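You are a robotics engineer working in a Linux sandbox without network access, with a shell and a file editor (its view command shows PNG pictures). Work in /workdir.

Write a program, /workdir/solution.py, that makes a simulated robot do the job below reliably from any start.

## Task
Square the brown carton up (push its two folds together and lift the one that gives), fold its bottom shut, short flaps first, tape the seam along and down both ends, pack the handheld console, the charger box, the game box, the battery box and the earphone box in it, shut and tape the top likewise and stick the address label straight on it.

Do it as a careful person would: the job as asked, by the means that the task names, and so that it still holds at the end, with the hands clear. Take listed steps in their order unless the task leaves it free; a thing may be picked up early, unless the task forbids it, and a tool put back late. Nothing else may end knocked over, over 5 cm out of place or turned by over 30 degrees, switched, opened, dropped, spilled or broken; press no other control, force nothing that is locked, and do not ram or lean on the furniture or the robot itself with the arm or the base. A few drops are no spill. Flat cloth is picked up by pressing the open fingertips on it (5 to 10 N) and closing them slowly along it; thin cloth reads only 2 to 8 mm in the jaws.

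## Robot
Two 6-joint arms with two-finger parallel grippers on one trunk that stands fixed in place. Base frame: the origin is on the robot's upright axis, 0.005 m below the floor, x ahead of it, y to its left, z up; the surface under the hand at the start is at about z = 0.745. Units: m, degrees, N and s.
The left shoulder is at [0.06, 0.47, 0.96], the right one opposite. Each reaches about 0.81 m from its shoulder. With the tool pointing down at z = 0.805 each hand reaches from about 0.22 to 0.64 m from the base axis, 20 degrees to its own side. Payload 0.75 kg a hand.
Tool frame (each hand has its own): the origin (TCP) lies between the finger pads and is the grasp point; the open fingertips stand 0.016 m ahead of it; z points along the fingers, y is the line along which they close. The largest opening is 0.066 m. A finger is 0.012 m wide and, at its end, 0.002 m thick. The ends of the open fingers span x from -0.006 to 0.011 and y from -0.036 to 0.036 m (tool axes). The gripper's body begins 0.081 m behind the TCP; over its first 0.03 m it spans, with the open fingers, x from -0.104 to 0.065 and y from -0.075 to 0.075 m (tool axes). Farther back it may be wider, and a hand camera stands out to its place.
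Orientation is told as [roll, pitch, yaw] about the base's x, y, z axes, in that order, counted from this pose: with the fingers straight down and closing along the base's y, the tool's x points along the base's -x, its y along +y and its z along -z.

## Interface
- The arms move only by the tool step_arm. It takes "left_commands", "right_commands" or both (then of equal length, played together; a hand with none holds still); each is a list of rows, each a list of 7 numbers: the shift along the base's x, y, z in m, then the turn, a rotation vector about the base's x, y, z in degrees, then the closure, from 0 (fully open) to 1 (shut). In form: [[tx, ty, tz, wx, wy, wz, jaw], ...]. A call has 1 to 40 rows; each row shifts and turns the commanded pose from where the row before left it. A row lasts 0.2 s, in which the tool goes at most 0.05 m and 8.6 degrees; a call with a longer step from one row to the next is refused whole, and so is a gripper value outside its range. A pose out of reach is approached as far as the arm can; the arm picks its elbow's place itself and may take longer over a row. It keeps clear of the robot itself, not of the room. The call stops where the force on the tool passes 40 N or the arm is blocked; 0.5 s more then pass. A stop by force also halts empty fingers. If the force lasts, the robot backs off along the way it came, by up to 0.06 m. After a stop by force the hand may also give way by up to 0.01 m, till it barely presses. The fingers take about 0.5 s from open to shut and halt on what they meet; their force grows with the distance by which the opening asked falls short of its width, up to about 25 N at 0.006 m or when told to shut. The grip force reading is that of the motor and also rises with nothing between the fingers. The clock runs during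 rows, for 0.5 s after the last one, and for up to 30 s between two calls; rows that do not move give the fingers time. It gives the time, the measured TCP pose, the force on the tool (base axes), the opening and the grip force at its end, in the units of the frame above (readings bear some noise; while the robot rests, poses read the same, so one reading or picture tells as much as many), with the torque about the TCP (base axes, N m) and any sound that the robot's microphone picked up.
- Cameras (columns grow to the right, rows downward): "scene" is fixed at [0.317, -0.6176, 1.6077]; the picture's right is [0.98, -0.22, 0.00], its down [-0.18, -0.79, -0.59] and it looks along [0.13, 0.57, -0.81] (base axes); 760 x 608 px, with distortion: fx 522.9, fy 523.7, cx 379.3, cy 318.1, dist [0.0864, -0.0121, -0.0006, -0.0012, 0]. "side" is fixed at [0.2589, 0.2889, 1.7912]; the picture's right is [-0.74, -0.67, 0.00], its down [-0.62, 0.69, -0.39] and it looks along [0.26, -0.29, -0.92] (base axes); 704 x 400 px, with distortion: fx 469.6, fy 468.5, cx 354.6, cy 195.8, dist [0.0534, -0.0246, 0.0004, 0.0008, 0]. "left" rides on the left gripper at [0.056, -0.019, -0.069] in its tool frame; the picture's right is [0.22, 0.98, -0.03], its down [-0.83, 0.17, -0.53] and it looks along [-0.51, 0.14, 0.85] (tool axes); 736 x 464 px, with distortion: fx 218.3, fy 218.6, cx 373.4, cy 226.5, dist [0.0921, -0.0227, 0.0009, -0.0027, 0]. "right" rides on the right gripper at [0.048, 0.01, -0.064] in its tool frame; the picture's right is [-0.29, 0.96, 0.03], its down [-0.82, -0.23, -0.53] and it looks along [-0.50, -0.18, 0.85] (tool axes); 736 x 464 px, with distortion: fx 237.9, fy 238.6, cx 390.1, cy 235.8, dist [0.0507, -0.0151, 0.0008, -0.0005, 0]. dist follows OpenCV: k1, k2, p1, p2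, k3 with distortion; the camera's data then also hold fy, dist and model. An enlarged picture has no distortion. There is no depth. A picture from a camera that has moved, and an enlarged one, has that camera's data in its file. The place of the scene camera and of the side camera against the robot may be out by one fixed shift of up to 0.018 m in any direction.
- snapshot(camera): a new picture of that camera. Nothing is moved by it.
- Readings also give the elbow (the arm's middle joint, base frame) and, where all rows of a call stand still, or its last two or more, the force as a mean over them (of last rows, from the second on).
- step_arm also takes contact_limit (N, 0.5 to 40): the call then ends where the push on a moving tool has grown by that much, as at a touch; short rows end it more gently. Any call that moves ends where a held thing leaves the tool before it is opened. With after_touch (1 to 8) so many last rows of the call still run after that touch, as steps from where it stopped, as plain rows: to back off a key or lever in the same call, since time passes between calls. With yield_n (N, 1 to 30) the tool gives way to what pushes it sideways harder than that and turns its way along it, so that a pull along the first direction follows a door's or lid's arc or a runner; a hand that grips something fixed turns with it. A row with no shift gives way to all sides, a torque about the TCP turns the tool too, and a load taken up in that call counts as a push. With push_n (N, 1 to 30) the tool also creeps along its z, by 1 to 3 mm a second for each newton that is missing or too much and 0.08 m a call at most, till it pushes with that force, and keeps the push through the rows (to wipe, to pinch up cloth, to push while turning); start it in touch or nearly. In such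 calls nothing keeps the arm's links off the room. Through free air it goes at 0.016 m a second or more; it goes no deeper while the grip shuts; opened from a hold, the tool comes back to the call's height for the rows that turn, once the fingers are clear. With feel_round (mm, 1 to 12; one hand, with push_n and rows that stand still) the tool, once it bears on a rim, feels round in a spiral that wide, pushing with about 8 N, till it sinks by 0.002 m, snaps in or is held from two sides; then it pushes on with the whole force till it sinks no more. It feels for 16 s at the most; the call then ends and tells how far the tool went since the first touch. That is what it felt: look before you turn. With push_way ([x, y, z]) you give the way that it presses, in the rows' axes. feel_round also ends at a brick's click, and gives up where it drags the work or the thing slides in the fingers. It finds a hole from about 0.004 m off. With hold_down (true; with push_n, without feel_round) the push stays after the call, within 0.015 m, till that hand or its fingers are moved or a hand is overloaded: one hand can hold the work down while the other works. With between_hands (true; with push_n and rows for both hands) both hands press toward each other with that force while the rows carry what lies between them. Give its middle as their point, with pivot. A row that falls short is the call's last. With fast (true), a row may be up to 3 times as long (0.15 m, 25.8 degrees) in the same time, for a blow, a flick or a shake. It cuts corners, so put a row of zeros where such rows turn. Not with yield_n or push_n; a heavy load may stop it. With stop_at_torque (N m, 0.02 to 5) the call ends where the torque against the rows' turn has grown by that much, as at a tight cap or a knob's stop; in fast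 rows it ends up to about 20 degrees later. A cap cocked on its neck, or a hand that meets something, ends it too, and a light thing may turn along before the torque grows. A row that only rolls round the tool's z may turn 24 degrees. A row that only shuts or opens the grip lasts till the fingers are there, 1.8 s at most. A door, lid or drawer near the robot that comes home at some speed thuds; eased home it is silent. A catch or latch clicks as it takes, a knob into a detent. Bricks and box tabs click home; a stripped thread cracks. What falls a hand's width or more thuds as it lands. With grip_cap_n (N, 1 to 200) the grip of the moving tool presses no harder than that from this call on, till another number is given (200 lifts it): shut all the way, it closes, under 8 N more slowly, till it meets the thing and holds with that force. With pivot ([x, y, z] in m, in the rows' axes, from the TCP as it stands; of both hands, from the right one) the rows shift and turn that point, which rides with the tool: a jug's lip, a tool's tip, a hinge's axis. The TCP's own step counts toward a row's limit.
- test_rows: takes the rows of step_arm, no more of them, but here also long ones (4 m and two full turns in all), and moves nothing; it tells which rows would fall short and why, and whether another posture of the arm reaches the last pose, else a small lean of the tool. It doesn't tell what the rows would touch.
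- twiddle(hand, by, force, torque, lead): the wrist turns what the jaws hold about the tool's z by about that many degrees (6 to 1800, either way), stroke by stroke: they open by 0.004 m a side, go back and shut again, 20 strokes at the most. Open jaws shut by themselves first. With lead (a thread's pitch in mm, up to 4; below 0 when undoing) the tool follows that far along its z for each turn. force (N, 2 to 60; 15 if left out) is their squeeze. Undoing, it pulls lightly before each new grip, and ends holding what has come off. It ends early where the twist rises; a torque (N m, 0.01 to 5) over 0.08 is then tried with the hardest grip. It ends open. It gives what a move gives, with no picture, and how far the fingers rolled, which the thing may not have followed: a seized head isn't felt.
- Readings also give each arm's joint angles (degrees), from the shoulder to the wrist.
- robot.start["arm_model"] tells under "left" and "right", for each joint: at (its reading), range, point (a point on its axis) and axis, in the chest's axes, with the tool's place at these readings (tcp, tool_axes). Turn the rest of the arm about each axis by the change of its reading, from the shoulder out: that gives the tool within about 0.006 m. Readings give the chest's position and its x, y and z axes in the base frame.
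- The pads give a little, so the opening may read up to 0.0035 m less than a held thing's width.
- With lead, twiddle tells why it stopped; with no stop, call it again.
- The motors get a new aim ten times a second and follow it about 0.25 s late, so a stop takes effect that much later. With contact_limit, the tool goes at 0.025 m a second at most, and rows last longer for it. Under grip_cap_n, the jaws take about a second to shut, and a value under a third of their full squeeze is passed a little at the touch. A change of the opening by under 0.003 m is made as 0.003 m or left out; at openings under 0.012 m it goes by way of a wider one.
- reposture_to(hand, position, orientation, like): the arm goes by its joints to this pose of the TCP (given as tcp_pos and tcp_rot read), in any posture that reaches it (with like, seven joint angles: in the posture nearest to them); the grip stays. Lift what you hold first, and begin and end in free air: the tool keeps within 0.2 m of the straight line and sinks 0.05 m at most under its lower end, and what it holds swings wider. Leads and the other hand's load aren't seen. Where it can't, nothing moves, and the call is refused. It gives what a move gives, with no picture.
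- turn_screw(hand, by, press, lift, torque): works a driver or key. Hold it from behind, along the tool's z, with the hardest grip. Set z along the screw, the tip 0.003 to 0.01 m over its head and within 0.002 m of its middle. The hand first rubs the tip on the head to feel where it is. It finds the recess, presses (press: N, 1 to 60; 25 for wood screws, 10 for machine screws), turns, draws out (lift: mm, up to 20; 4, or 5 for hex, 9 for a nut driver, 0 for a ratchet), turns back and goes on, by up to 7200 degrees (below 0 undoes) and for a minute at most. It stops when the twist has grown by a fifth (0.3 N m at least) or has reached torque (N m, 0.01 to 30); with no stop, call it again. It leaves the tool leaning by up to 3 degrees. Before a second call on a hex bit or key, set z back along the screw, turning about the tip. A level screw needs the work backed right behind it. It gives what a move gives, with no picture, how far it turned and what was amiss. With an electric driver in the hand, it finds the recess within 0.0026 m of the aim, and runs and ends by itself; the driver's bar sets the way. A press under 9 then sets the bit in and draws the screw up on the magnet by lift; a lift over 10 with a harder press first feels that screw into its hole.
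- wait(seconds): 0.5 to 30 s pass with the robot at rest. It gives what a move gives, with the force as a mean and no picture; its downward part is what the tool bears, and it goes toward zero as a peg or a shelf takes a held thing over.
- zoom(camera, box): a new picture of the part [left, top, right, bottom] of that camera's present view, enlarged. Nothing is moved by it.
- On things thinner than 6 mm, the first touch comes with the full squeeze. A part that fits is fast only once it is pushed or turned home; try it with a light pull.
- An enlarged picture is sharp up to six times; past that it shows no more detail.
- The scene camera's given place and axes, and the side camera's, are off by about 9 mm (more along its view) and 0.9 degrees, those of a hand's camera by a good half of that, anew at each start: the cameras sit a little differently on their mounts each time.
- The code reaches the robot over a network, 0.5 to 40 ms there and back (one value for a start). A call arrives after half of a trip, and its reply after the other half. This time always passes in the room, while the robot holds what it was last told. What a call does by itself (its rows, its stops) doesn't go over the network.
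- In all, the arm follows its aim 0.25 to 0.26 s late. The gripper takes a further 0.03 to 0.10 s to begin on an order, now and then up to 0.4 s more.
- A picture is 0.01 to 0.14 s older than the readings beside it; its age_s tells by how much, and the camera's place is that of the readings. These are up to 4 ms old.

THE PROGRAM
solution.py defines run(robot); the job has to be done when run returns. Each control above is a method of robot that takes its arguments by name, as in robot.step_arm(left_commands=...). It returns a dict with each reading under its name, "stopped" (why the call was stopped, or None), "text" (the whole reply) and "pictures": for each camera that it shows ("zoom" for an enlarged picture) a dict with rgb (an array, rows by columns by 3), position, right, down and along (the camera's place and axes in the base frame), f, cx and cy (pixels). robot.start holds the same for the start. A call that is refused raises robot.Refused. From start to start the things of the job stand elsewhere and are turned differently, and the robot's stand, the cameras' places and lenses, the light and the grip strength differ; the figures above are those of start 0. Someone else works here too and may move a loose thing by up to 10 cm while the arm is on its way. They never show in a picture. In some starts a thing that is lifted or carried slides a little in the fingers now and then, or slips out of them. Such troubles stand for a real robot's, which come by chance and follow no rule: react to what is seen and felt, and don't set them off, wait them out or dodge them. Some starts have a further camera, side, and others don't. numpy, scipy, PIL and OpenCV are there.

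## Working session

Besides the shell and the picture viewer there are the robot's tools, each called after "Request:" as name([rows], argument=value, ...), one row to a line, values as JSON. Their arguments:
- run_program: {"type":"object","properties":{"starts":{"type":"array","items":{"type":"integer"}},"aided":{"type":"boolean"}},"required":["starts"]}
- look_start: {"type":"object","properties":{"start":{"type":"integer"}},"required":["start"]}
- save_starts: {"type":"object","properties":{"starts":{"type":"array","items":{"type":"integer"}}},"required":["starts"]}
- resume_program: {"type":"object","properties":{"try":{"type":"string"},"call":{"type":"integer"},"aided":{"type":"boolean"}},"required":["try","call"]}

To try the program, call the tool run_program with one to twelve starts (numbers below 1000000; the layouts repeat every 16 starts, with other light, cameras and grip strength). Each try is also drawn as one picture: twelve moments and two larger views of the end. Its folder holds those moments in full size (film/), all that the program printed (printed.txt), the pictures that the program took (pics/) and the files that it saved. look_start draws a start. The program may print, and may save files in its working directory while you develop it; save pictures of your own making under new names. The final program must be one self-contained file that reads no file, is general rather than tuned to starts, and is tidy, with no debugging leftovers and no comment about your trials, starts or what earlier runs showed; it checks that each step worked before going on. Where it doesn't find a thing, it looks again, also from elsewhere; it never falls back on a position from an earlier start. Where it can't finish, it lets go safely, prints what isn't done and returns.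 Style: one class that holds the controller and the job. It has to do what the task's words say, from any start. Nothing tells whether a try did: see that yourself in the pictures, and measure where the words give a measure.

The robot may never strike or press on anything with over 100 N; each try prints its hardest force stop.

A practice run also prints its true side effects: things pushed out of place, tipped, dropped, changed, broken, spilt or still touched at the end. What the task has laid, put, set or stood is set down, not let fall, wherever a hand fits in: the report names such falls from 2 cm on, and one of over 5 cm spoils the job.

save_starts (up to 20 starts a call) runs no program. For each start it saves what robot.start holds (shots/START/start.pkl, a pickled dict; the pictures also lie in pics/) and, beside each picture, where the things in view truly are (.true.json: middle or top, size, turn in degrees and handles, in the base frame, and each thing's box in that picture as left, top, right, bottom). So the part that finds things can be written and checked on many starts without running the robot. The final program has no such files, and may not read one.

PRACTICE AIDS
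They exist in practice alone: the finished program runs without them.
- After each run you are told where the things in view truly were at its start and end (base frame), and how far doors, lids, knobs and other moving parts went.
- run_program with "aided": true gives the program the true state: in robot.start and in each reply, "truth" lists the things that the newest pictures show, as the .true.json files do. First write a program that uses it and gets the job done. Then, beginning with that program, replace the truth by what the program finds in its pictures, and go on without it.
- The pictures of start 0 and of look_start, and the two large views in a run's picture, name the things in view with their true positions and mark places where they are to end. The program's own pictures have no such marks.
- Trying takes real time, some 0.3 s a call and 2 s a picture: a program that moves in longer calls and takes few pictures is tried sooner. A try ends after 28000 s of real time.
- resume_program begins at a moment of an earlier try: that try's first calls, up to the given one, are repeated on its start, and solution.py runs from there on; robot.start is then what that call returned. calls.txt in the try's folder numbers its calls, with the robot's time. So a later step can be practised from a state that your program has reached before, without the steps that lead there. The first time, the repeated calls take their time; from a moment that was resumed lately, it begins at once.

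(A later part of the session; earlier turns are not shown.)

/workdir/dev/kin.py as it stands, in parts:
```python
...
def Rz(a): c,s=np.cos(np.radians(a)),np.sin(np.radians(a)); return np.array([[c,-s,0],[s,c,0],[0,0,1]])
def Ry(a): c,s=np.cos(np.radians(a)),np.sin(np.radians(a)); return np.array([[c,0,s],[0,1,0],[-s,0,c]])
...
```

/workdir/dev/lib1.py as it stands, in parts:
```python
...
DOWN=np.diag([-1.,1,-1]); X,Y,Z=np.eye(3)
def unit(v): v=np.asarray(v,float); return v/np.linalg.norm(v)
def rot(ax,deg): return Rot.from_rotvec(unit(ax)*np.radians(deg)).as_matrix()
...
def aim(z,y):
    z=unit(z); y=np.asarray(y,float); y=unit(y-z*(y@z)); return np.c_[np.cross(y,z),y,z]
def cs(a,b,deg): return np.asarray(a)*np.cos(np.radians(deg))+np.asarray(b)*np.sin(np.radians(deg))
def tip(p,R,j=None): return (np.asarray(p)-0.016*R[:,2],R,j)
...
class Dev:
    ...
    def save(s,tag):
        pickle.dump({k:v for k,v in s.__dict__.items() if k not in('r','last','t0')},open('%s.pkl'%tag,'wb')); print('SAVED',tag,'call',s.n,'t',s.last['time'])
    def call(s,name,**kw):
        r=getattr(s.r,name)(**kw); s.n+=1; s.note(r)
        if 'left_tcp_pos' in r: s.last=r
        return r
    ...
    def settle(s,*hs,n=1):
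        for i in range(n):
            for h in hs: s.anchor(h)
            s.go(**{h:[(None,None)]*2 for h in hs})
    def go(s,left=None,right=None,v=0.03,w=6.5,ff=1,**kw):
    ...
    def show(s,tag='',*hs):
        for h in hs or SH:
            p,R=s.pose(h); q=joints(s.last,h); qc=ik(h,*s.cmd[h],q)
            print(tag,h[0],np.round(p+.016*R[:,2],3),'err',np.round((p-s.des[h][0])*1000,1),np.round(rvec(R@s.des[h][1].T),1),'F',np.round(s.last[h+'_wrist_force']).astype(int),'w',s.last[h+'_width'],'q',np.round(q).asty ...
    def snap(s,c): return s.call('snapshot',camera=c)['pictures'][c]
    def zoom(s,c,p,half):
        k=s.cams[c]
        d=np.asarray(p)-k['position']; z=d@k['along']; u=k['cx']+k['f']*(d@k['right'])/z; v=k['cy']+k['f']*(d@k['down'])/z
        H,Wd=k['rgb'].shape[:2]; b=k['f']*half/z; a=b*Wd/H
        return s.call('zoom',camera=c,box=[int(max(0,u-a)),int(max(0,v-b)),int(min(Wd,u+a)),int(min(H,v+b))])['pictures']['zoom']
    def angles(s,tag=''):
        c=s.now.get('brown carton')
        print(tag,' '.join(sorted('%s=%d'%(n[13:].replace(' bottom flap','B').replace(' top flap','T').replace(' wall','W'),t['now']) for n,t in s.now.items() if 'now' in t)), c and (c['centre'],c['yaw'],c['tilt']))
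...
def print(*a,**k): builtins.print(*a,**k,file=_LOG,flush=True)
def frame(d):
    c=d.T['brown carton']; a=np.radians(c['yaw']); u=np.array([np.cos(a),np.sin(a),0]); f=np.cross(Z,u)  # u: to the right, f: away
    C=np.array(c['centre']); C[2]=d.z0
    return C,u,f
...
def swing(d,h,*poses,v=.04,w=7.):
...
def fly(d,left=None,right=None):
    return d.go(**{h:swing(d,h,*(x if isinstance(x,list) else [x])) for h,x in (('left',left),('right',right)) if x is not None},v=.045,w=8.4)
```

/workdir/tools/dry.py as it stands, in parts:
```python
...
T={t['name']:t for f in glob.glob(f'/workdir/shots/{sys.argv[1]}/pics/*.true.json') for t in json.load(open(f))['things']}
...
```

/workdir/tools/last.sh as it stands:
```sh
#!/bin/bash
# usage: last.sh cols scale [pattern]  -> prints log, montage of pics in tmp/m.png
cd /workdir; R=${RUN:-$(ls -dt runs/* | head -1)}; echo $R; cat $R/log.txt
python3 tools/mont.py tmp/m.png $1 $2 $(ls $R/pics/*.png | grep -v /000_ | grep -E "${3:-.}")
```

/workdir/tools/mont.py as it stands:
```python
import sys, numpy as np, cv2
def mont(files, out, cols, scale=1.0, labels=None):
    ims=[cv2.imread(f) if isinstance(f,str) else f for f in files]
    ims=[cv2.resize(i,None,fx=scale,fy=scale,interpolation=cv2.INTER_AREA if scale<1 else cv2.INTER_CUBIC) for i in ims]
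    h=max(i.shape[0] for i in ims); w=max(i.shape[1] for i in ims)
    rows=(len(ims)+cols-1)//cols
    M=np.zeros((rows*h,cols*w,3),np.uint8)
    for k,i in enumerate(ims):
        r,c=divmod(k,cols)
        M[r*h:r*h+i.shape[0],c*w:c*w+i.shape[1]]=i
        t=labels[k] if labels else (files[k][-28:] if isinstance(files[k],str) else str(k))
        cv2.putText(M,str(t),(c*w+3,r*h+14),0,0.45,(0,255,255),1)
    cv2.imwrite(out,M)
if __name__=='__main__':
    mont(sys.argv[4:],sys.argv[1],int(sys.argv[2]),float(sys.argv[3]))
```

View /workdir/tmp/m.png

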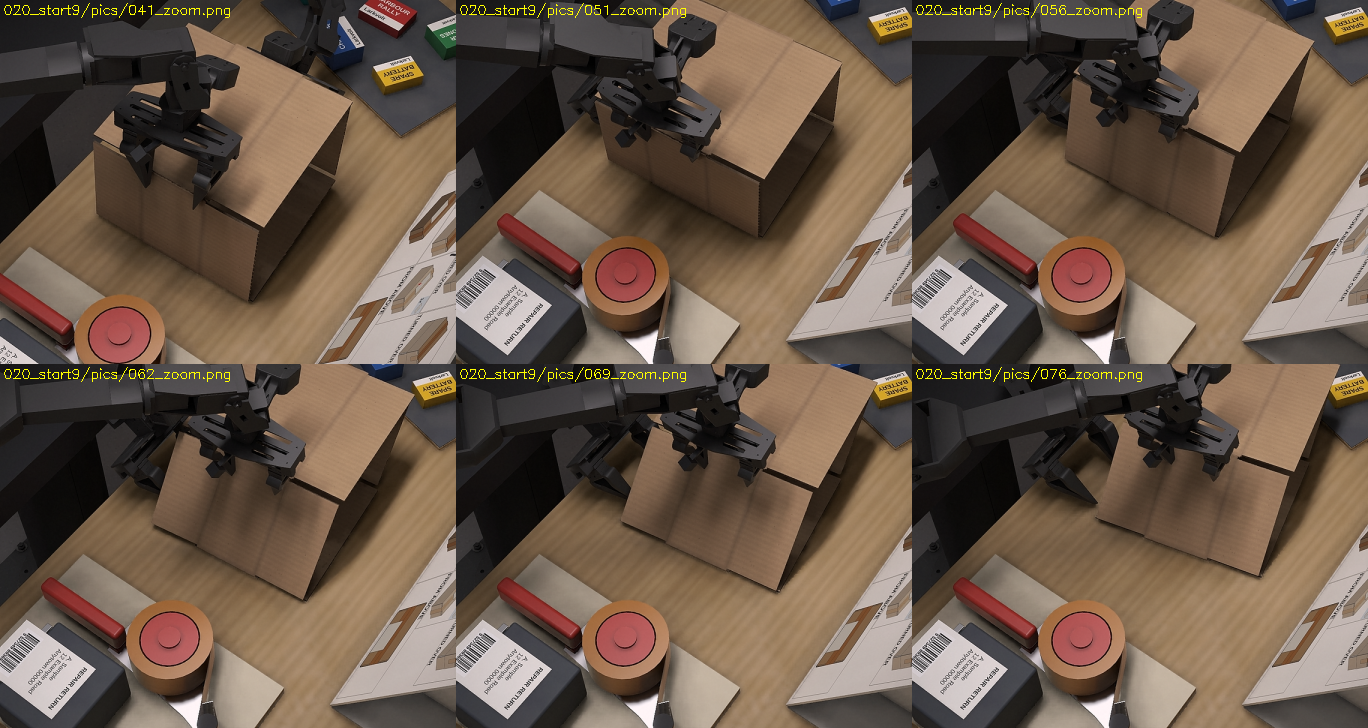

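```bash
cd /workdir
cat >> dev/lib1.py <<'E'
def parts(d):
    for n,t in d.now.items():
        if 'carton' in n: print('   ',n[6:],{k:v for k,v in t.items() if k in('centre','yaw','tilt','now','pivot','axis','top')})
def clamp(M,e,rho,half,F,beta=25,j=0):
    y=cs(np.cross(Z,e),Z,rho); dn=np.cross(y,e)
    return dict(left=tip(M-half*e,aim(cs(e,dn,beta),y),j)+(F*e,),right=tip(M+half*e,aim(cs(-e,dn,beta),-y),j)+(-F*e,))
def seq(L): return {h:[x[h] for x in L] for h in L[0]}
E
cat > dev/e12.py <<'E'
def run(robot):
    d=Dev(robot,'020_start9/b')
    C,u,f=frame(d); M=C+.105*Z; p,R=d.des['left']
    d.go(left=[(p+.02*Z,R,None,0),(p+.03*Z-.04*f,R),(p+.2*Z-.04*f,R)])
    fly(d,**seq([clamp(M+.1*Z,u,25,.15,0),clamp(M,u,25,.135,0)])); d.settle('left','right'); d.show(); d.zoom('scene',M,.3)
    d.go(**seq([clamp(M,u,25,.11,0),clamp(M,u,25,.108,7)]),v=.01); d.show(); d.angles()
    M2=np.array([.44,.02,d.z0+.19])
    d.go(**clamp(M2,u,25,.108,7),v=.015); d.angles(); d.zoom('scene',M2,.3)
    d.go(**seq([clamp(M2,u,r,.108,7) for r in np.linspace(25,-65,16)])); d.angles(); d.show(); d.zoom('scene',M2,.3)
    M2[2]=d.z0+.127
    d.go(**clamp(M2,u,-65,.108,7),v=.01); d.angles(); d.show()
    d.go(**seq([clamp(M2,u,-65,.11,0),clamp(M2,u,-65,.14,0)]),v=.01); d.angles(); d.zoom('scene',M2,.3); d.snap('side'); parts(d); d.save('a')
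E
cat dev/lib1.py dev/e12.py > solution.py; python3 tools/dry.py 9 020_start9/b; grep -o 'q \[.*\] dq' tmp/log.txt
```

```text
Traceback (most recent call last):
  File "/workdir/tools/dry.py", line 26, in <module>
    os.chdir('/workdir/tmp'); r=R(); runpy.run_path('/workdir/solution.py')['run'](r); print('dry ok, %.0f s'%r.t)
                                     ~~~~~~~~~~~~~~~~~~~~~~~~~~~~~~~~~~~~~~~~~~~~~^^^
  File "/workdir/solution.py", line 153, in run
    fly(d,**seq([clamp(M+.1*Z,u,25,.15,0),clamp(M,u,25,.135,0)])); d.settle('left','right'); d.show(); d.zoom('scene',M,.3)
    ~~~^^^^^^^^^^^^^^^^^^^^^^^^^^^^^^^^^^^^^^^^^^^^^^^^^^^^^^^^^^
  File "/workdir/solution.py", line 141, in fly
    return d.go(**{h:swing(d,h,*(x if isinstance(x,list) else [x])) for h,x in (('left',left),('right',right)) if x is not None},v=.045,w=8.4)
           ~~~~^^^^^^^^^^^^^^^^^^^^^^^^^^^^^^^^^^^^^^^^^^^^^^^^^^^^^^^^^^^^^^^^^^^^^^^^^^^^^^^^^^^^^^^^^^^^^^^^^^^^^^^^^^^^^^^^^^^^^^^^^^^^^^^
  File "/workdir/solution.py", line 66, in go
    if q is None or (q<LO).any() or (q>HI).any() or q[4]<12 or np.abs(q-s.q[h]).max()>40: raise RuntimeError('unreachable %s %s %s'%(h,p,q))
                                                                                          ^^^^^^^^^^^^^^^^^^^^^^^^^^^^^^^^^^^^^^^^^^^^^^^^^^
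RuntimeError: unreachable left [0.4321 0.2116 0.8511] [ -16.4991   26.7564  128.8639 -118.0348   53.6893 -176.0038]
```

```bash
cd /workdir && sed -i 's/u,25,/u,0,/g; s/linspace(25,-65/linspace(0,-90/; s/u,-65,/u,-90,/g' dev/e12.py; cat dev/lib1.py dev/e12.py > solution.py; python3 tools/dry.py 9 020_start9/b 2>&1 | tail -1; grep -o 'q \[.*\] dq' tmp/log.txt
```

```text
RuntimeError: unreachable right [ 0.4721 -0.0984  0.876 ] [ 21.726   70.0826  45.552   83.2622 103.7394 -26.4472]
q [-13  27 122 -99  56 147] dq
q [  24   51   73   74   67 -118] dq
q [ -18   30  118 -101   54  145] dq
q [  28   52   70   76   65 -115] dq
q [-19  38 102 -95  87  50] dq
q [ 23  62  51  84 104 -23] dq
```

```bash
cd /workdir && python3 - <<'E'
s=open('dev/e12.py').read()
s=s.replace("clamp(M2,u,r,.108,7) for r in np.linspace(0,-90,16)])); d.angles()","clamp(M2,Rz(r/90*12)@u,r,.108,7,25+r/90*35) for r in np.linspace(0,-90,18)])); u=Rz(-12)@u; d.angles()")
s=s.replace("u,-90,.108,7)","u,-90,.108,7,-10)").replace("u,-90,.11,0)","u,-90,.11,0,-10)").replace("u,-90,.14,0)","u,-90,.14,0,-10)")
open('dev/e12.py','w').write(s)
E
cat dev/lib1.py dev/e12.py > solution.py; python3 tools/dry.py 9 020_start9/b 2>&1 | tail -1; grep -o 'q \[.*\] dq' tmp/log.txt
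```

```text
dry ok, 22 s
q [-13  27 122 -99  56 147] dq
q [  24   51   73   74   67 -118] dq
q [ -18   30  118 -101   54  145] dq
q [  28   52   70   76   65 -115] dq
q [ -22   29  118 -117   75   62] dq
q [ 27  32 114 121  71 -61] dq
q [ -22   42  114 -119   79   70] dq
q [ 27  44 110 123  75 -69] dq
```

Request:
resume_program(try="020_start9", call=65, aided=true)

```text
start 9: the program ran to its end; ended at 122 s after 13 calls; force stops 0; side effects: none; picture: runs/021_start9/film.png
truly, at the start (base frame, m): brown carton middle [0.445, 0.083, 0.742], turned -89.0 degrees; handheld console middle [0.365, 0.463, 0.758], turned -125.0 degrees; brown carton inside top [0.4, 0.082, 0.819], turned -89.0 degrees; charger box middle [0.446, 0.345, 0.766], turned 147.0 degrees; game box middle [0.476, 0.452, 0.758], turned -5.0 degrees; battery box middle [0.55, 0.344, 0.759], turned -125.0 degrees; earphone box middle [0.582, 0.459, 0.762], turned -120.0 degrees; address label middle [0.39, -0.376, 0.823], turned -91.0 degrees; brown carton back bottom flap middle [0.359, -0.069, 0.751], turned to 0.0 degrees (shut 90.0, open 0.0); brown carton right bottom flap middle [0.363, -0.104, 0.744], turned to -0.0 degrees (shut 90.0, open 0.0); brown carton back wall middle [0.448, -0.067, 0.751], turned to 178.0 degrees (shut 90.0, open 0.0); brown carton front bottom flap middle [0.356, 0.081, 0.742], turned to 0.0 degrees (shut 90.0, open 0.0); brown carton right wall middle [0.448, -0.102, 0.744], turned to 2.0 degrees (shut 90.0, open 0.0); brown carton left bottom flap middle [0.359, 0.116, 0.748], turned to 0.0 degrees (shut 90.0, open 0.0); brown carton left wall middle [0.444, 0.118, 0.748], turned to 2.0 degrees (shut 90.0, open 0.0);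 brown carton back top flap middle [0.536, -0.065, 0.751], turned to 0.0 degrees (shut 90.0, open 0.0)
truly, at the end (base frame, m): brown carton middle [0.394, 0.112, 0.742], turned -126.0 degrees; handheld console middle [0.365, 0.463, 0.758], turned -125.0 degrees; brown carton inside top [0.358, 0.138, 0.819], turned -126.0 degrees; charger box middle [0.446, 0.345, 0.766], turned 147.0 degrees; game box middle [0.476, 0.452, 0.758], turned -5.0 degrees; battery box middle [0.55, 0.344, 0.759], turned -125.0 degrees; earphone box middle [0.582, 0.459, 0.762], turned -120.0 degrees; address label middle [0.39, -0.376, 0.823], turned -91.0 degrees; brown carton left wall middle [0.435, 0.167, 0.807], turned to 55.7 degrees (shut 90.0, open 0.0); brown carton right top flap middle [0.371, -0.063, 0.804], turned to -0.2 degrees (shut 90.0, open 0.0); brown carton left bottom flap middle [0.366, 0.218, 0.807], turned to 0.1 degrees (shut 90.0, open 0.0); brown carton left top flap middle [0.503, 0.117, 0.807], turned to -0.0 degrees (shut 90.0, open 0.0); brown carton back top flap middle [0.415, -0.009, 0.869], turned to 1.5 degrees (shut 90.0, open 0.0); red tape gun middle [0.45, -0.258, 0.777], turned -1.0 degrees; brown carton back wall middle [0.344, 0.044, 0.87], turned to 124.3 degrees (shut 90.0, open 0.0); brown carton right wall middle [0.303, -0.012, 0.805], turned to 55.7 degrees (shut 90.0, open 0.0)
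truly, parts that move: brown carton back bottom flap turns from 90 (shut) to 0 (open) degrees: 0 at the start, 0 to 2.1 on the way, 1.4 at the end; brown carton right bottom flap turns from 90 (shut) to 0 (open) degrees: -0 at the start, -5.3 to 0.2 on the way, 0.2 at the end; brown carton back wall turns from 90 (shut) to 0 (open) degrees: 178 at the start, 45 to 178 on the way, 124.3 at the end; brown carton front bottom flap turns from 90 (shut) to 0 (open) degrees: 0 at the start, 0 to 2.4 on the way, -0 at the end; brown carton right wall turns from 90 (shut) to 0 (open) degrees: 2 at the start, 2 to 135 on the way, 55.7 at the end; brown carton left bottom flap turns from 90 (shut) to 0 (open) degrees: 0 at the start, 0 to 0.1 on the way, 0.1 at the end; brown carton left wall turns from 90 (shut) to 0 (open) degrees: 2 at the start, 2 to 135 on the way, 55.7 at the end; brown carton back top flap turns from 90 (shut) to 0 (open) degrees: 0 at the start, -0.1 to 4.4 on the way, 1.5 at the end
```

```bash
cd /workdir && tools/last.sh 3 .6
```

```text
runs/021_start9
 l [0.439 0.198 0.843] err [ 0.8  0.1 -2.5] [0.1 0.2 0.1] F [ 7 -1 -6] w 0.066 q [-13  29 121 -99  56 147] dq [-0.2  1.5 -0.7 -0.5  0.1  0.6]
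 r [ 0.493 -0.067  0.841] err [-1.4 -0.6 -4. ] [-0.   0.6 -0.2] F [10  4 -4] w 0.066 q [  24   51   73   75   67 -118] dq [-0.3  2.1 -1.2  0.1  0.8 -1.1]
 l [0.443 0.169 0.847] err [-0.  -2.9  1.5] [-0.2  0.3 -0. ] F [-5  4  2] w 0.066 q [ -18   30  118 -101   54  144] dq [ 0.1 -0.8  0.2 -0.1 -0.1  0.1]
 r [ 0.48  -0.033  0.844] err [-8.1  6.6 -0.9] [0.1 0.7 0.6] F [-8 -7  2] w 0.066 q [  28   52   71   76   65 -116] dq [-0.6 -0.1 -0.1 -0.1  0.7 -0.8]
 backB=1 backW=128 leftB=0 leftT=0 leftW=51 rightB=0 rightT=0 rightW=51 ([0.456, 0.104, 0.768], -79.0, 14)
 backT=0 backW=128 frontT=0 leftB=0 leftT=0 leftW=51 rightT=3 rightW=51 ([0.462, 0.087, 0.819], -114.0, 38)
 backB=1 backT=0 backW=117 leftB=0 leftT=0 leftW=62 rightT=0 rightW=62 ([0.396, 0.074, 0.742], -139.0, 0)
 l [0.434 0.124 0.929] err [-5.5 -4.3 -0.9] [ 0.4  0.1 -0.7] F [ 6 -2 -6] w 0.066 q [ -21   31  117 -117   74   62] dq [-0.   1.  -0.2 -0.2 -0.2  0.8]
 r [ 0.433 -0.083  0.926] err [-7.4  4.9 -3.6] [0.  0.1 0.2] F [ 6  2 -6] w 0.066 q [ 27  33 114 122  71 -63] dq [-0.4  2.2 -0.4  0.4  1.3 -1.7]
 backT=4 backW=144 frontT=2 leftB=0 leftT=0 leftW=35 rightT=-1 rightW=35 ([0.393, 0.117, 0.752], -129.0, 5)
 l [0.433 0.122 0.869] err [-6.6 -5.6  1.8] [ 0.2  0.  -0.7] F [-5  2  6] w 0.066 q [ -22   42  115 -119   78   70] dq [-0.3 -1.2  0.8 -0.6 -0.5  0.1]
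 r [ 0.434 -0.082  0.871] err [-6.3  6.2  3.9] [ 0.3 -0.1 -0. ] F [-4 -4  7] w 0.0655 q [ 28  43 111 125  75 -69] dq [-0.2 -0.5  0.3  0.4  0.6 -0.3]
 backT=1 backW=124 leftB=0 leftT=0 leftW=55 rightT=0 rightW=55 ([0.394, 0.112, 0.742], -126.0, 0)
    carton {'centre': [0.394, 0.112, 0.742], 'yaw': -126.0, 'tilt': 0}
    carton inside {'top': [0.358, 0.138, 0.819], 'yaw': -126.0}
    carton left wall {'centre': [0.435, 0.167, 0.807], 'axis': [-0.81, 0.59, 0.0], 'pivot': [0.409, 0.132, 0.868], 'now': 55.7}
    carton right top flap {'centre': [0.371, -0.063, 0.804], 'axis': [-0.33, -0.45, 0.83], 'pivot': [0.34, -0.04, 0.805], 'now': -0.2}
    carton left bottom flap {'centre': [0.366, 0.218, 0.807], 'axis': [-0.33, -0.45, 0.83], 'pivot': [0.397, 0.195, 0.807], 'now': 0.1}
    carton left top flap {'centre': [0.503, 0.117, 0.807], 'axis': [0.33, 0.45, -0.83], 'pivot': [0.473, 0.14, 0.807], 'now': -0.0}
    carton back top flap {'centre': [0.415, -0.009, 0.869], 'axis': [0.59, 0.81, 0.0], 'pivot': [0.385, 0.014, 0.87], 'now': 1.5}
    carton back wall {'centre': [0.344, 0.044, 0.87], 'axis': [-0.81, 0.59, 0.0], 'pivot': [0.279, -0.045, 0.868], 'now': 124.3}
    carton right wall {'centre': [0.303, -0.012, 0.805], 'axis': [-0.81, 0.59, 0.0], 'pivot': [0.329, 0.023, 0.744], 'now': 55.7}
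SAVED a call 78 t 121.5
```

View /workdir/tmp/m.png

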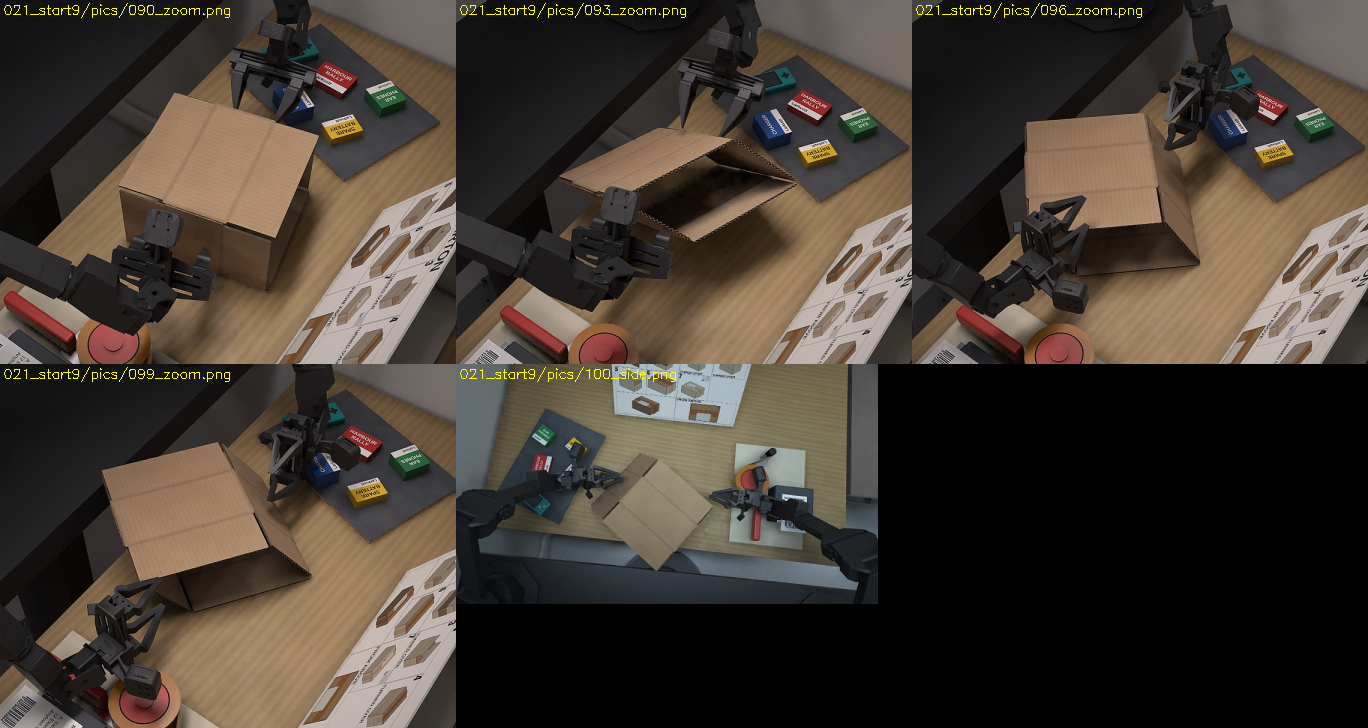

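```bash
cd /workdir
cat > dev/e13.py <<'E'
def run(robot):
    d=Dev(robot,'020_start9/b')
    C,u,f=frame(d); p,R=d.des['left']; P=np.array(d.T['brown carton back bottom flap']['centre'])-.012*f; RL=aim(f,Z)
    d.go(left=[(p+.02*Z,R,None,0),(p+.03*Z-.04*f,R),(p+.1*Z-.06*f,R)],right=(d.des['right'][0]+[-.05,-.2,.08],None))
    fly(d,left=tip(P-.06*f,RL,.3)); d.settle('left'); d.show('','left'); d.snap('left')
    d.go(left=tip(P,RL),v=.015); d.go(left=[(None,None,1)]*4); d.show('','left'); d.angles(); d.zoom('scene',P,.3); d.save('a')
    E=C+.125*f; 
    for a,h in ((15,0),(40,0),(65,.01),(90,.05)):
        d.go(left=tip(E+rot(u,-a)@(P-E)-a/90*.2*f+h*Z+a/90*.05*Y,rot(u,-a)@RL),v=.015); d.angles(a); d.zoom('scene',C+.1*Z,.3)
    Q=np.array([.43,.075,d.z0+.225])
    d.go(left=tip(Q+.05*Z,DOWN),v=.015); d.angles(); d.show('','left'); d.zoom('scene',C+.1*Z,.3)
    d.go(left=tip(Q,DOWN),v=.008); d.angles(); d.show('','left')
    d.go(left=[(None,None,0)]*3+[tip(Q+.05*Z,DOWN)]); d.angles(); d.zoom('scene',C+.1*Z,.3); d.snap('side'); parts(d); d.save('b')
E
cat dev/lib1.py dev/e13.py > solution.py; python3 tools/dry.py 9 020_start9/b 2>&1 | tail -1; grep -o 'q \[.*\] dq' tmp/log.txt
```

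```text
RuntimeError: unreachable left [0.5211 0.1184 1.0328] None
q [-86  51  82  84  95 -44] dq
q [-78  48  84  90  90 -45] dq
```

```bash
cd /workdir && python3 - <<'E'
s=open('dev/e13.py').read()
s=s.replace("RL=aim(f,Z)","RL=aim(cs(f,u,25),Z)").replace("a/90*.2*f","a/90*.26*f").replace("DOWN","Ry(-25)@DOWN")
open('dev/e13.py','w').write(s)
E
cat dev/lib1.py dev/e13.py > solution.py; python3 tools/dry.py 9 020_start9/b 2>&1 | tail -1; grep -o 'q \[.*\] dq' tmp/log.txt
```

```text
dry ok, 22 s
q [-85  42 108 106  80 -60] dq
q [-75  40 109 114  76 -62] dq
q [-55  26  64  22  76 -58] dq
q [-55  27  73  23  68 -61] dq
```

Request:
resume_program(try="020_start9", call=65, aided=true)

```text
start 9: the program ran to its end; ended at 123 s after 21 calls; force stops 0; side effects: none; picture: runs/022_start9/film.png
truly, at the start (base frame, m): brown carton middle [0.445, 0.083, 0.742], turned -89.0 degrees; handheld console middle [0.365, 0.463, 0.758], turned -125.0 degrees; brown carton inside top [0.4, 0.082, 0.819], turned -89.0 degrees; charger box middle [0.446, 0.345, 0.766], turned 147.0 degrees; game box middle [0.476, 0.452, 0.758], turned -5.0 degrees; battery box middle [0.55, 0.344, 0.759], turned -125.0 degrees; earphone box middle [0.582, 0.459, 0.762], turned -120.0 degrees; address label middle [0.39, -0.376, 0.823], turned -91.0 degrees; brown carton back bottom flap middle [0.359, -0.069, 0.751], turned to 0.0 degrees (shut 90.0, open 0.0); brown carton right bottom flap middle [0.363, -0.104, 0.744], turned to -0.0 degrees (shut 90.0, open 0.0); brown carton back wall middle [0.448, -0.067, 0.751], turned to 178.0 degrees (shut 90.0, open 0.0); brown carton front bottom flap middle [0.356, 0.081, 0.742], turned to 0.0 degrees (shut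 90.0, open 0.0); brown carton right wall middle [0.448, -0.102, 0.744], turned to 2.0 degrees (shut 90.0, open 0.0); brown carton left bottom flap middle [0.359, 0.116, 0.748], turned to 0.0 degrees (shut 90.0, open 0.0); brown carton left wall middle [0.444, 0.118, 0.748], turned to 2.0 degrees (shut 90.0, open 0.0); brown carton back top flap middle [0.536, -0.065, 0.751], turned to 0.0 degrees (shut 90.0, open 0.0)
truly, at the end (base frame, m): brown carton middle [0.428, -0.069, 0.867], turned -1.0 degrees; handheld console middle [0.365, 0.463, 0.758], turned -125.0 degrees; brown carton inside top [0.429, 0.008, 0.911], turned -1.0 degrees; charger box middle [0.446, 0.345, 0.766], turned 147.0 degrees; game box middle [0.476, 0.452, 0.758], turned -5.0 degrees; battery box middle [0.55, 0.344, 0.759], turned -125.0 degrees; earphone box middle [0.582, 0.459, 0.762], turned -120.0 degrees; address label middle [0.39, -0.376, 0.823], turned -91.0 degrees; brown carton back bottom flap middle [0.438, 0.085, 0.955], turned to -0.5 degrees (shut 90.0, open 0.0); brown carton left bottom flap middle [0.321, 0.009, 0.952], turned to 0.0 degrees (shut 90.0, open 0.0); brown carton right bottom flap middle [0.544, 0.006, 0.952], turned to 0.2 degrees (shut 90.0, open 0.0); brown carton back wall middle [0.438, 0.084, 0.867], turned to 93.2 degrees (shut 90.0, open 0.0); brown carton front bottom flap middle [0.428, -0.069, 0.955], turned to -0.0 degrees (shut 90.0, open 0.0); brown carton left wall middle [0.321, 0.009, 0.867], turned to 86.8 degrees (shut 90.0, open 0.0); brown carton right wall middle [0.545, 0.006, 0.867], turned to 86.8 degrees (shut 90.0, open 0.0); label feeder middle [0.416, -0.376, 0.786], turned -91.0 degrees
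truly, parts that move: brown carton back bottom flap turns from 90 (shut) to 0 (open) degrees: 0 at the start, -2.3 to 1.4 on the way, -0.5 at the end; brown carton right bottom flap turns from 90 (shut) to 0 (open) degrees: -0 at the start, -0 to 0.2 on the way, 0.2 at the end; brown carton back wall turns from 90 (shut) to 0 (open) degrees: 178 at the start, 91.8 to 178 on the way, 93.2 at the end; brown carton front bottom flap turns from 90 (shut) to 0 (open) degrees: 0 at the start, 0 to 0 on the way, -0 at the end; brown carton right wall turns from 90 (shut) to 0 (open) degrees: 2 at the start, 2 to 88.2 on the way, 86.8 at the end; brown carton left bottom flap turns from 90 (shut) to 0 (open) degrees: 0 at the start, 0 to 0 on the way, 0 at the end; brown carton left wall turns from 90 (shut) to 0 (open) degrees: 2 at the start, 2 to 88.2 on the way, 86.8 at the end; brown carton back top flap turns from 90 (shut) to 0 (open) degrees: 0 at the start, 0 to 0 on the way, 0 at the end
```

```bash
cd /workdir && tools/last.sh 4 .5
```

```text
runs/022_start9
 l [0.31  0.029 0.895] err [ 0.8 -0.2  0. ] [ 0.2  0.1 -0.4] F [ 0  2 -5] w 0.046 q [-84  40 109 107  80 -60] dq [ 0.1  1.   0.4  0.3 -0.5 -0. ]
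 l [0.367 0.042 0.894] err [-1.2  0.5 -0.8] [ 0.   0.2 -0.1] F [-1  1  1] w 0.0025 q [-76  40 109 114  76 -62] dq [-0.5  0.6  0.  -0.6  0.   0.2]
 backB=0 backT=0 backW=91 frontB=0 leftB=0 leftW=88 rightB=0 rightW=88 ([0.463, 0.069, 0.746], -78.0, 1)
SAVED a call 72 t 110.1
15 backB=0 backT=0 backW=92 frontB=0 leftB=0 leftW=87 rightB=0 rightW=87 ([0.431, 0.069, 0.777], -78.0, 15)
40 backB=-1 backT=0 backW=92 frontB=0 leftB=0 leftW=87 rightB=0 rightW=87 ([0.391, 0.081, 0.821], -78.0, 38)
65 backB=-2 backT=0 backW=92 frontB=0 leftB=0 leftW=87 rightB=0 rightW=87 ([0.358, 0.087, 0.859], -79.0, 62)
90 backB=-2 backT=0 backW=92 frontB=0 leftB=0 leftW=87 rightB=0 rightW=87 ([0.336, 0.095, 0.914], -80.0, 87)
 backB=-2 backT=0 backW=93 frontB=0 leftB=0 leftW=87 rightB=0 rightW=87 ([0.427, -0.067, 0.907], -1.0, 85)
 l [0.43  0.074 1.015] err [-0.  -0.8  0.1] [ 0.2 -0.4 -0.1] F [-6 10 -5] w 0.0025 q [-55  26  63  21  77 -57] dq [-0.2 -0.8  0.4  0.1 -0.3  0.1]
 backB=0 backT=0 backW=93 frontB=0 leftB=0 leftW=87 rightB=0 rightW=87 ([0.427, -0.071, 0.867], -1.0, 88)
 l [0.43  0.073 0.969] err [-0.4 -2.3  3.5] [-0.3 -0.5 -0.1] F [ 2 -2  3] w 0.0025 q [-55  26  71  22  68 -61] dq [-0.3 -0.9 -0.9  0.   0.3 -0.1]
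 backB=0 backW=93 frontB=0 leftB=0 leftW=86 rightB=0 rightW=86 ([0.428, -0.069, 0.867], -1.0, 90)
    carton {'centre': [0.428, -0.069, 0.867], 'yaw': -1.0, 'tilt': 90}
    carton inside {'top': [0.429, 0.008, 0.911], 'yaw': -1.0}
    carton back bottom flap {'centre': [0.438, 0.085, 0.955], 'axis': [1.0, -0.01, 0.0], 'pivot': [0.438, 0.084, 0.917], 'now': -0.5}
    carton left bottom flap {'centre': [0.321, 0.009, 0.952], 'axis': [0.07, 1.0, 0.0], 'pivot': [0.321, 0.009, 0.913], 'now': 0.0}
    carton right bottom flap {'centre': [0.544, 0.006, 0.952], 'axis': [-0.07, -1.0, 0.0], 'pivot': [0.545, 0.006, 0.913], 'now': 0.2}
    carton back wall {'centre': [0.438, 0.084, 0.867], 'axis': [0.0, 0.0, 1.0], 'pivot': [0.548, 0.081, 0.867], 'now': 93.2}
    carton front bottom flap {'centre': [0.428, -0.069, 0.955], 'axis': [-1.0, 0.01, 0.0], 'pivot': [0.428, -0.069, 0.917], 'now': -0.0}
    carton left wall {'centre': [0.321, 0.009, 0.867], 'axis': [0.0, 0.0, 1.0], 'pivot': [0.328, 0.084, 0.867], 'now': 86.8}
    carton right wall {'centre': [0.545, 0.006, 0.867], 'axis': [0.0, 0.0, 1.0], 'pivot': [0.538, -0.068, 0.867], 'now': 86.8}
SAVED b call 86 t 122.9
```

View /workdir/tmp/m.png

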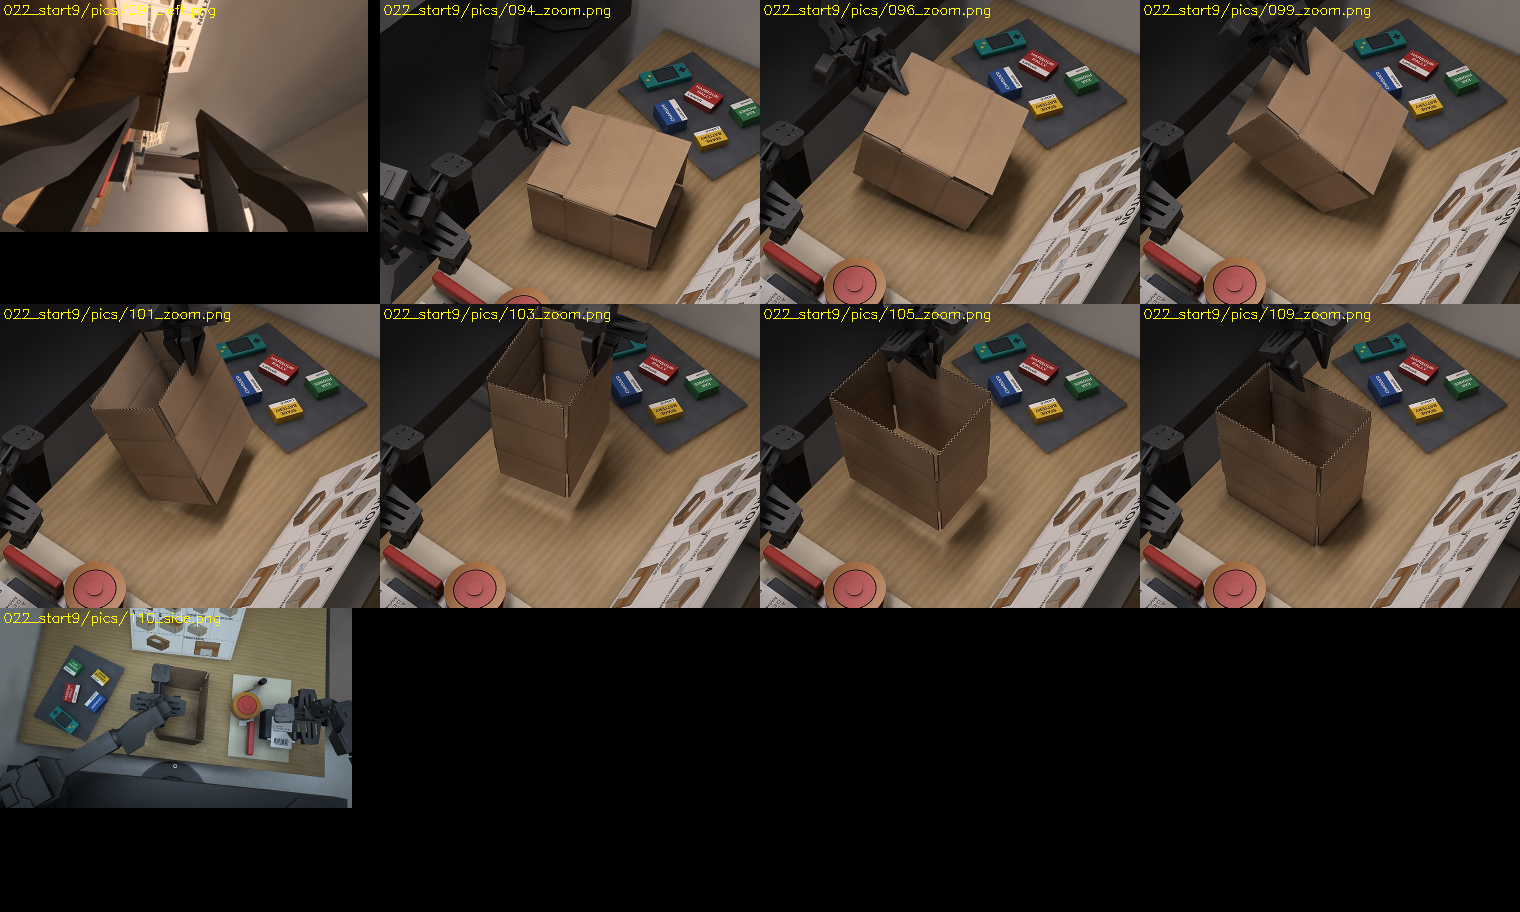

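```bash
cd /workdir
cat > dev/e14.py <<'E'
def run(robot):
    d=Dev(robot,'022_start9/b'); RL=Ry(-28)@DOWN; Q=np.array([.5,.078,d.z0+.225])
    fly(d,left=tip(Q+.045*Z,RL)); d.go(left=[tip(Q,RL)]+[(None,None,1)]*4,v=.015); d.angles()
    H=np.array([.321,.005,.913]); RR=aim(unit([.25,.3,-1]),X); pt=lambda a:tip(H+.06*cs(Z,X,a)-.004*cs(X,-Z,a),RR,1)
    print(RR[:,0])
    fly(d,right=[tip(H+[-.04,-.03,.12],RR,1),pt(-20)]); d.settle('right'); d.show(); a0=-20
    for a1 in (10,20,-5,45,0,90,20,120,30,140,20):
        d.go(right=[pt(a) for a in np.linspace(a0,a1,int(abs(a1-a0)/10)+1)[1:]]); a0=a1; d.angles(a1); d.show('','right')
        if a1>=90: d.zoom('scene',H,.25)
    d.call('wait',seconds=10); d.angles(); d.save('a')
E
cat dev/lib1.py dev/e14.py > solution.py; python3 tools/dry.py 9 022_start9/b 2>&1 | tail -1; head -3 tmp/log.txt | cut -c1-100; grep -o 'q \[.*\] dq' tmp/log.txt
```

```text
dry ok, 32 s
 backB=0 backT=0 backW=93 frontB=0 frontT=0 leftB=0 leftT=0 leftW=86 rightB=0 rightT=0 rightW=86 ([0
[-0.      0.9578  0.2873]
 l [0.504 0.08  0.976] err [ 3.2  1.9 10.7] [-0.8 -1.1  0.3] F [0 0 0] w 0.0 q [-49  33  59  23  69 
q [-49  33  59  23  69 -54] dq
q [ 66  20  80  -6  60 160] dq
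q [ 62  23  74  -5  62 155] dq
q [ 61  24  73  -4  62 154] dq
q [ 64  19  77  -6  61 158] dq
q [ 59  26  71  -3  61 152] dq
q [ 64  20  77  -6  61 157] dq
q [ 57  30  73  -3  55 150] dq
q [ 62  22  74  -5  62 155] dq
q [ 58  31  77  -4  50 151] dq
q [ 61  23  73  -4  62 154] dq
q [ 59  30  81  -4  47 153] dq
q [ 62  22  74  -5  62 155] dq
```

```bash
cd /workdir && sed -i 's/unit(\[.25,.3,-1\]),X)/unit([.25,.25,-1]),-X)/; s/\[.321,.005,.913\]/[.322,.028,.913]/' dev/e14.py; cat dev/lib1.py dev/e14.py > solution.py; python3 tools/dry.py 9 022_start9/b 2>&1 | tail -1
```

```text
dry ok, 26 s
```

Request:
resume_program(try="022_start9", call=86, aided=true)

```text
start 9: the program ran to its end; ended at 160 s after 19 calls; force stops 0; side effects: pk carton back bottom is still touched; pk carton left bottom is still touched; picture: runs/023_start9/film.png
truly, at the start (base frame, m): brown carton middle [0.445, 0.083, 0.742], turned -89.0 degrees; handheld console middle [0.365, 0.463, 0.758], turned -125.0 degrees; brown carton inside top [0.4, 0.082, 0.819], turned -89.0 degrees; charger box middle [0.446, 0.345, 0.766], turned 147.0 degrees; game box middle [0.476, 0.452, 0.758], turned -5.0 degrees; battery box middle [0.55, 0.344, 0.759], turned -125.0 degrees; earphone box middle [0.582, 0.459, 0.762], turned -120.0 degrees; address label middle [0.39, -0.376, 0.823], turned -91.0 degrees; brown carton back bottom flap middle [0.359, -0.069, 0.751], turned to 0.0 degrees (shut 90.0, open 0.0); brown carton right bottom flap middle [0.363, -0.104, 0.744], turned to -0.0 degrees (shut 90.0, open 0.0); brown carton back wall middle [0.448, -0.067, 0.751], turned to 178.0 degrees (shut 90.0, open 0.0); brown carton front bottom flap middle [0.356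, 0.081, 0.742], turned to 0.0 degrees (shut 90.0, open 0.0); brown carton right wall middle [0.448, -0.102, 0.744], turned to 2.0 degrees (shut 90.0, open 0.0); brown carton left bottom flap middle [0.359, 0.116, 0.748], turned to 0.0 degrees (shut 90.0, open 0.0); brown carton left wall middle [0.444, 0.118, 0.748], turned to 2.0 degrees (shut 90.0, open 0.0); brown carton back top flap middle [0.536, -0.065, 0.751], turned to 0.0 degrees (shut 90.0, open 0.0)
truly, at the end (base frame, m): brown carton middle [0.526, -0.035, 0.867], turned -1.0 degrees; handheld console middle [0.365, 0.463, 0.758], turned -125.0 degrees; brown carton inside top [0.527, 0.042, 0.912], turned -1.0 degrees; charger box middle [0.446, 0.345, 0.766], turned 147.0 degrees; game box middle [0.476, 0.452, 0.758], turned -5.0 degrees; battery box middle [0.55, 0.344, 0.759], turned -125.0 degrees; earphone box middle [0.582, 0.459, 0.762], turned -120.0 degrees; address label middle [0.39, -0.376, 0.823], turned -91.0 degrees; brown carton left bottom flap middle [0.373, 0.03, 0.953], turned to 0.7 degrees (shut 90.0, open 0.0); brown carton back bottom flap middle [0.442, 0.091, 0.956], turned to 2.4 degrees (shut 90.0, open 0.0); brown carton left wall middle [0.372, 0.029, 0.868], turned to 125.0 degrees (shut 90.0, open 0.0); brown carton right bottom flap middle [0.596, 0.029, 0.951], turned to 0.2 degrees (shut 90.0, open 0.0); brown carton back wall middle [0.441, 0.093, 0.867], turned to 55.0 degrees (shut 90.0, open 0.0); brown carton front bottom flap middle [0.526, -0.035, 0.956], turned to -0.0 degrees (shut 90.0, open 0.0); brown carton right wall middle [0.595, 0.028, 0.867], turned to 125.0 degrees (shut 90.0, open 0.0); brown carton left top flap middle [0.371, 0.029, 0.783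], turned to -0.1 degrees (shut 90.0, open 0.0)
truly, parts that move: brown carton back bottom flap turns from 90 (shut) to 0 (open) degrees: 0 at the start, -2.3 to 2.6 on the way, 2.4 at the end; brown carton right bottom flap turns from 90 (shut) to 0 (open) degrees: -0 at the start, -0 to 0.2 on the way, 0.2 at the end; brown carton back wall turns from 90 (shut) to 0 (open) degrees: 178 at the start, 45 to 178 on the way, 55 at the end; brown carton front bottom flap turns from 90 (shut) to 0 (open) degrees: 0 at the start, 0 to 0 on the way, -0 at the end; brown carton right wall turns from 90 (shut) to 0 (open) degrees: 2 at the start, 2 to 132.6 on the way, 125 at the end; brown carton left bottom flap turns from 90 (shut) to 0 (open) degrees: 0 at the start, -0.1 to 5.4 on the way, 0.7 at the end; brown carton left wall turns from 90 (shut) to 0 (open) degrees: 2 at the start, 2 to 135 on the way, 125 at the end; brown carton back top flap turns from 90 (shut) to 0 (open) degrees: 0 at the start, 0 to 2.7 on the way, 1.2 at the end
```

```bash
cd /workdir && tools/last.sh 3 .6
```

```text
runs/023_start9
 backB=0 backT=0 backW=93 frontB=0 leftB=0 rightB=0 rightT=0 rightW=86 ([0.428, -0.068, 0.867], -1.0, 90)
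[ 0.     -0.9701 -0.2425]
 l [0.502 0.078 0.963] err [ 2.2  0.2 -2. ] [ 0.1 -0.6  0.2] F [ 7 -8  7] w 0.0025 q [-49  35  59  23  68 -55] dq [-0.3 -0.5 -0.3  0.5 -0.3 -0.4]
 r [0.298 0.028 0.964] err [-0.  -0.2 -4. ] [-0.1  0.  -0.1] F [3 8 4] w 0.0 q [ 67  26  70  -8  66 -19] dq [-0.3  0.4  0.6  0.5 -1.3 -0.7]
10 backB=0 backW=86 frontB=0 leftB=2 leftT=0 leftW=93 rightB=0 rightW=93 ([0.447, -0.068, 0.867], 0.0, 90)
 r [0.325 0.028 0.972] err [-3.7  0.5 -1.1] [-0.   0.1  0. ] F [ -6 -11  -4] w 0.0 q [ 64  29  65  -7  68 -22] dq [ 0.2 -1.2  1.5  0.5 -1.3  0.1]
20 backB=1 backW=81 frontB=0 leftB=4 leftT=0 leftW=98 rightB=0 rightW=98 ([0.459, -0.067, 0.867], 0.0, 90)
 r [0.332 0.029 0.972] err [-6.7  0.7  1.3] [0.1 0.1 0.2] F [ -7 -10  -2] w 0.0 q [ 64  30  64  -6  69 -24] dq [ 0.5 -1.6  1.7  0.6 -1.2  0.1]
-5 backB=1 backW=91 frontB=0 leftB=1 leftT=0 leftW=89 rightB=0 rightW=89 ([0.435, -0.069, 0.867], 0.0, 90)
 r [0.31  0.026 0.967] err [-2.3 -1.9 -5.4] [-0.4  0.1  0.1] F [ 6 11  2] w 0.0 q [ 66  27  68  -8  67 -21] dq [-0.2  0.7  1.3  0.7 -1.3 -0.7]
  !! ['right hand out of reach, approached as far as the arm can: row 4 (row 4: the arm would meet the other arm; short by 0.012 m and 0.0 degrees)']
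45 backB=0 backW=77 frontB=0 leftB=5 leftT=0 leftW=102 rightB=0 rightW=102 ([0.469, -0.065, 0.867], 0.0, 90)
 r [0.337 0.027 0.97 ] err [-24.7  -1.2  11.8] [0.2 0.4 0.5] F [ -7 -11  -3] w 0.0 q [ 63  30  64  -6  68 -25] dq [ 2.1 -4.3  4.3  0.4 -0.6  1.5]
0 backB=0 backT=1 backW=91 frontB=0 leftB=1 leftW=88 rightB=0 rightW=88 ([0.435, -0.069, 0.867], 0.0, 90)
 r [0.296 0.021 0.98 ] err [-21.8  -6.4   7.3] [-1.   0.3 -0.2] F [ 6 11  1] w 0.0 q [ 67  25  68  -8  69 -19] dq [ 1.6 -1.7  2.8  0.1  0.6  1.5]
90 backB=0 backW=57 frontB=0 leftB=4 leftT=0 leftW=122 rightB=0 rightW=122 ([0.52, -0.043, 0.867], 0.0, 90)
 r [0.354 0.027 0.933] err [-27.9  -1.2  16. ] [0.2 0.2 0.7] F [-2  0  6] w 0.0 q [ 61  32  66  -6  63 -26] dq [ 2.3 -4.9  3.9  0.3 -0.3  1.6]
  !! ['right hand out of reach, approached as far as the arm can: row 2 (row 2: the arm would meet the other arm; short by 0.008 m and 0.0 degrees)']
20 backB=0 backW=57 frontB=0 leftB=3 leftT=0 leftW=122 rightB=0 rightW=122 ([0.519, -0.043, 0.867], -1.0, 90)
 r [0.354 0.025 0.941] err [ 14.9  -2.5 -29.4] [-0.5  0.5  0.4] F [-3 -4 -5] w 0.0 q [ 61  32  64  -6  65 -26] dq [-2.1  3.   1.8  1.7 -4.6 -2.7]
120 backB=0 backT=2 backW=45 frontB=0 leftB=3 leftT=0 leftW=135 rightB=0 ([0.557, -0.008, 0.867], -2.0, 90)
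 r [0.392 0.038 0.889] err [15.2  9.2  1.9] [ 2.6 -1.8  1.7] F [-6 -3 23] w 0.0 q [ 58  38  65  -5  54 -30] dq [-1.5  0.3 -2.   1.7 -3.4 -3.8]
30 backB=1 backW=47 frontB=0 leftB=0 leftT=0 leftW=132 rightB=0 rightW=132 ([0.543, -0.024, 0.867], -1.0, 90)
 r [0.366 0.028 0.937] err [ 17.8   0.1 -29.7] [-0.1  0.   0.3] F [ 7 10  0] w 0.0 q [ 60  34  62  -6  65 -27] dq [-2.1  3.6  1.1  1.3 -4.9 -2.5]
140 backB=2 backT=1 backW=45 frontB=0 leftB=0 leftT=0 leftW=135 rightB=0 ([0.558, -0.006, 0.868], -1.0, 89)
 r [0.391 0.037 0.889] err [26.1  8.2 18.6] [ 4.  -3.4  1.2] F [ 2  0 16] w 0.0 q [ 59  37  68  -6  50 -28] dq [-2.3  0.8 -2.3  1.3 -3.9 -4.2]
20 backB=2 backW=55 frontB=0 leftB=0 leftT=0 leftW=125 rightB=0 rightW=125 ([0.526, -0.035, 0.867], -1.0, 90)
 r [0.357 0.027 0.941] err [ 18.8  -0.6 -29.6] [-0.   0.4  0.3] F [ 5 11  0] w 0.0 q [ 61  33  64  -5  65 -26] dq [-2.5  3.5  1.2  1.9 -4.9 -3. ]
 backB=2 backW=55 frontB=0 leftB=0 leftT=0 leftW=125 rightB=0 rightW=125 ([0.526, -0.035, 0.867], -1.0, 90)
SAVED a call 105 t 160.2
```

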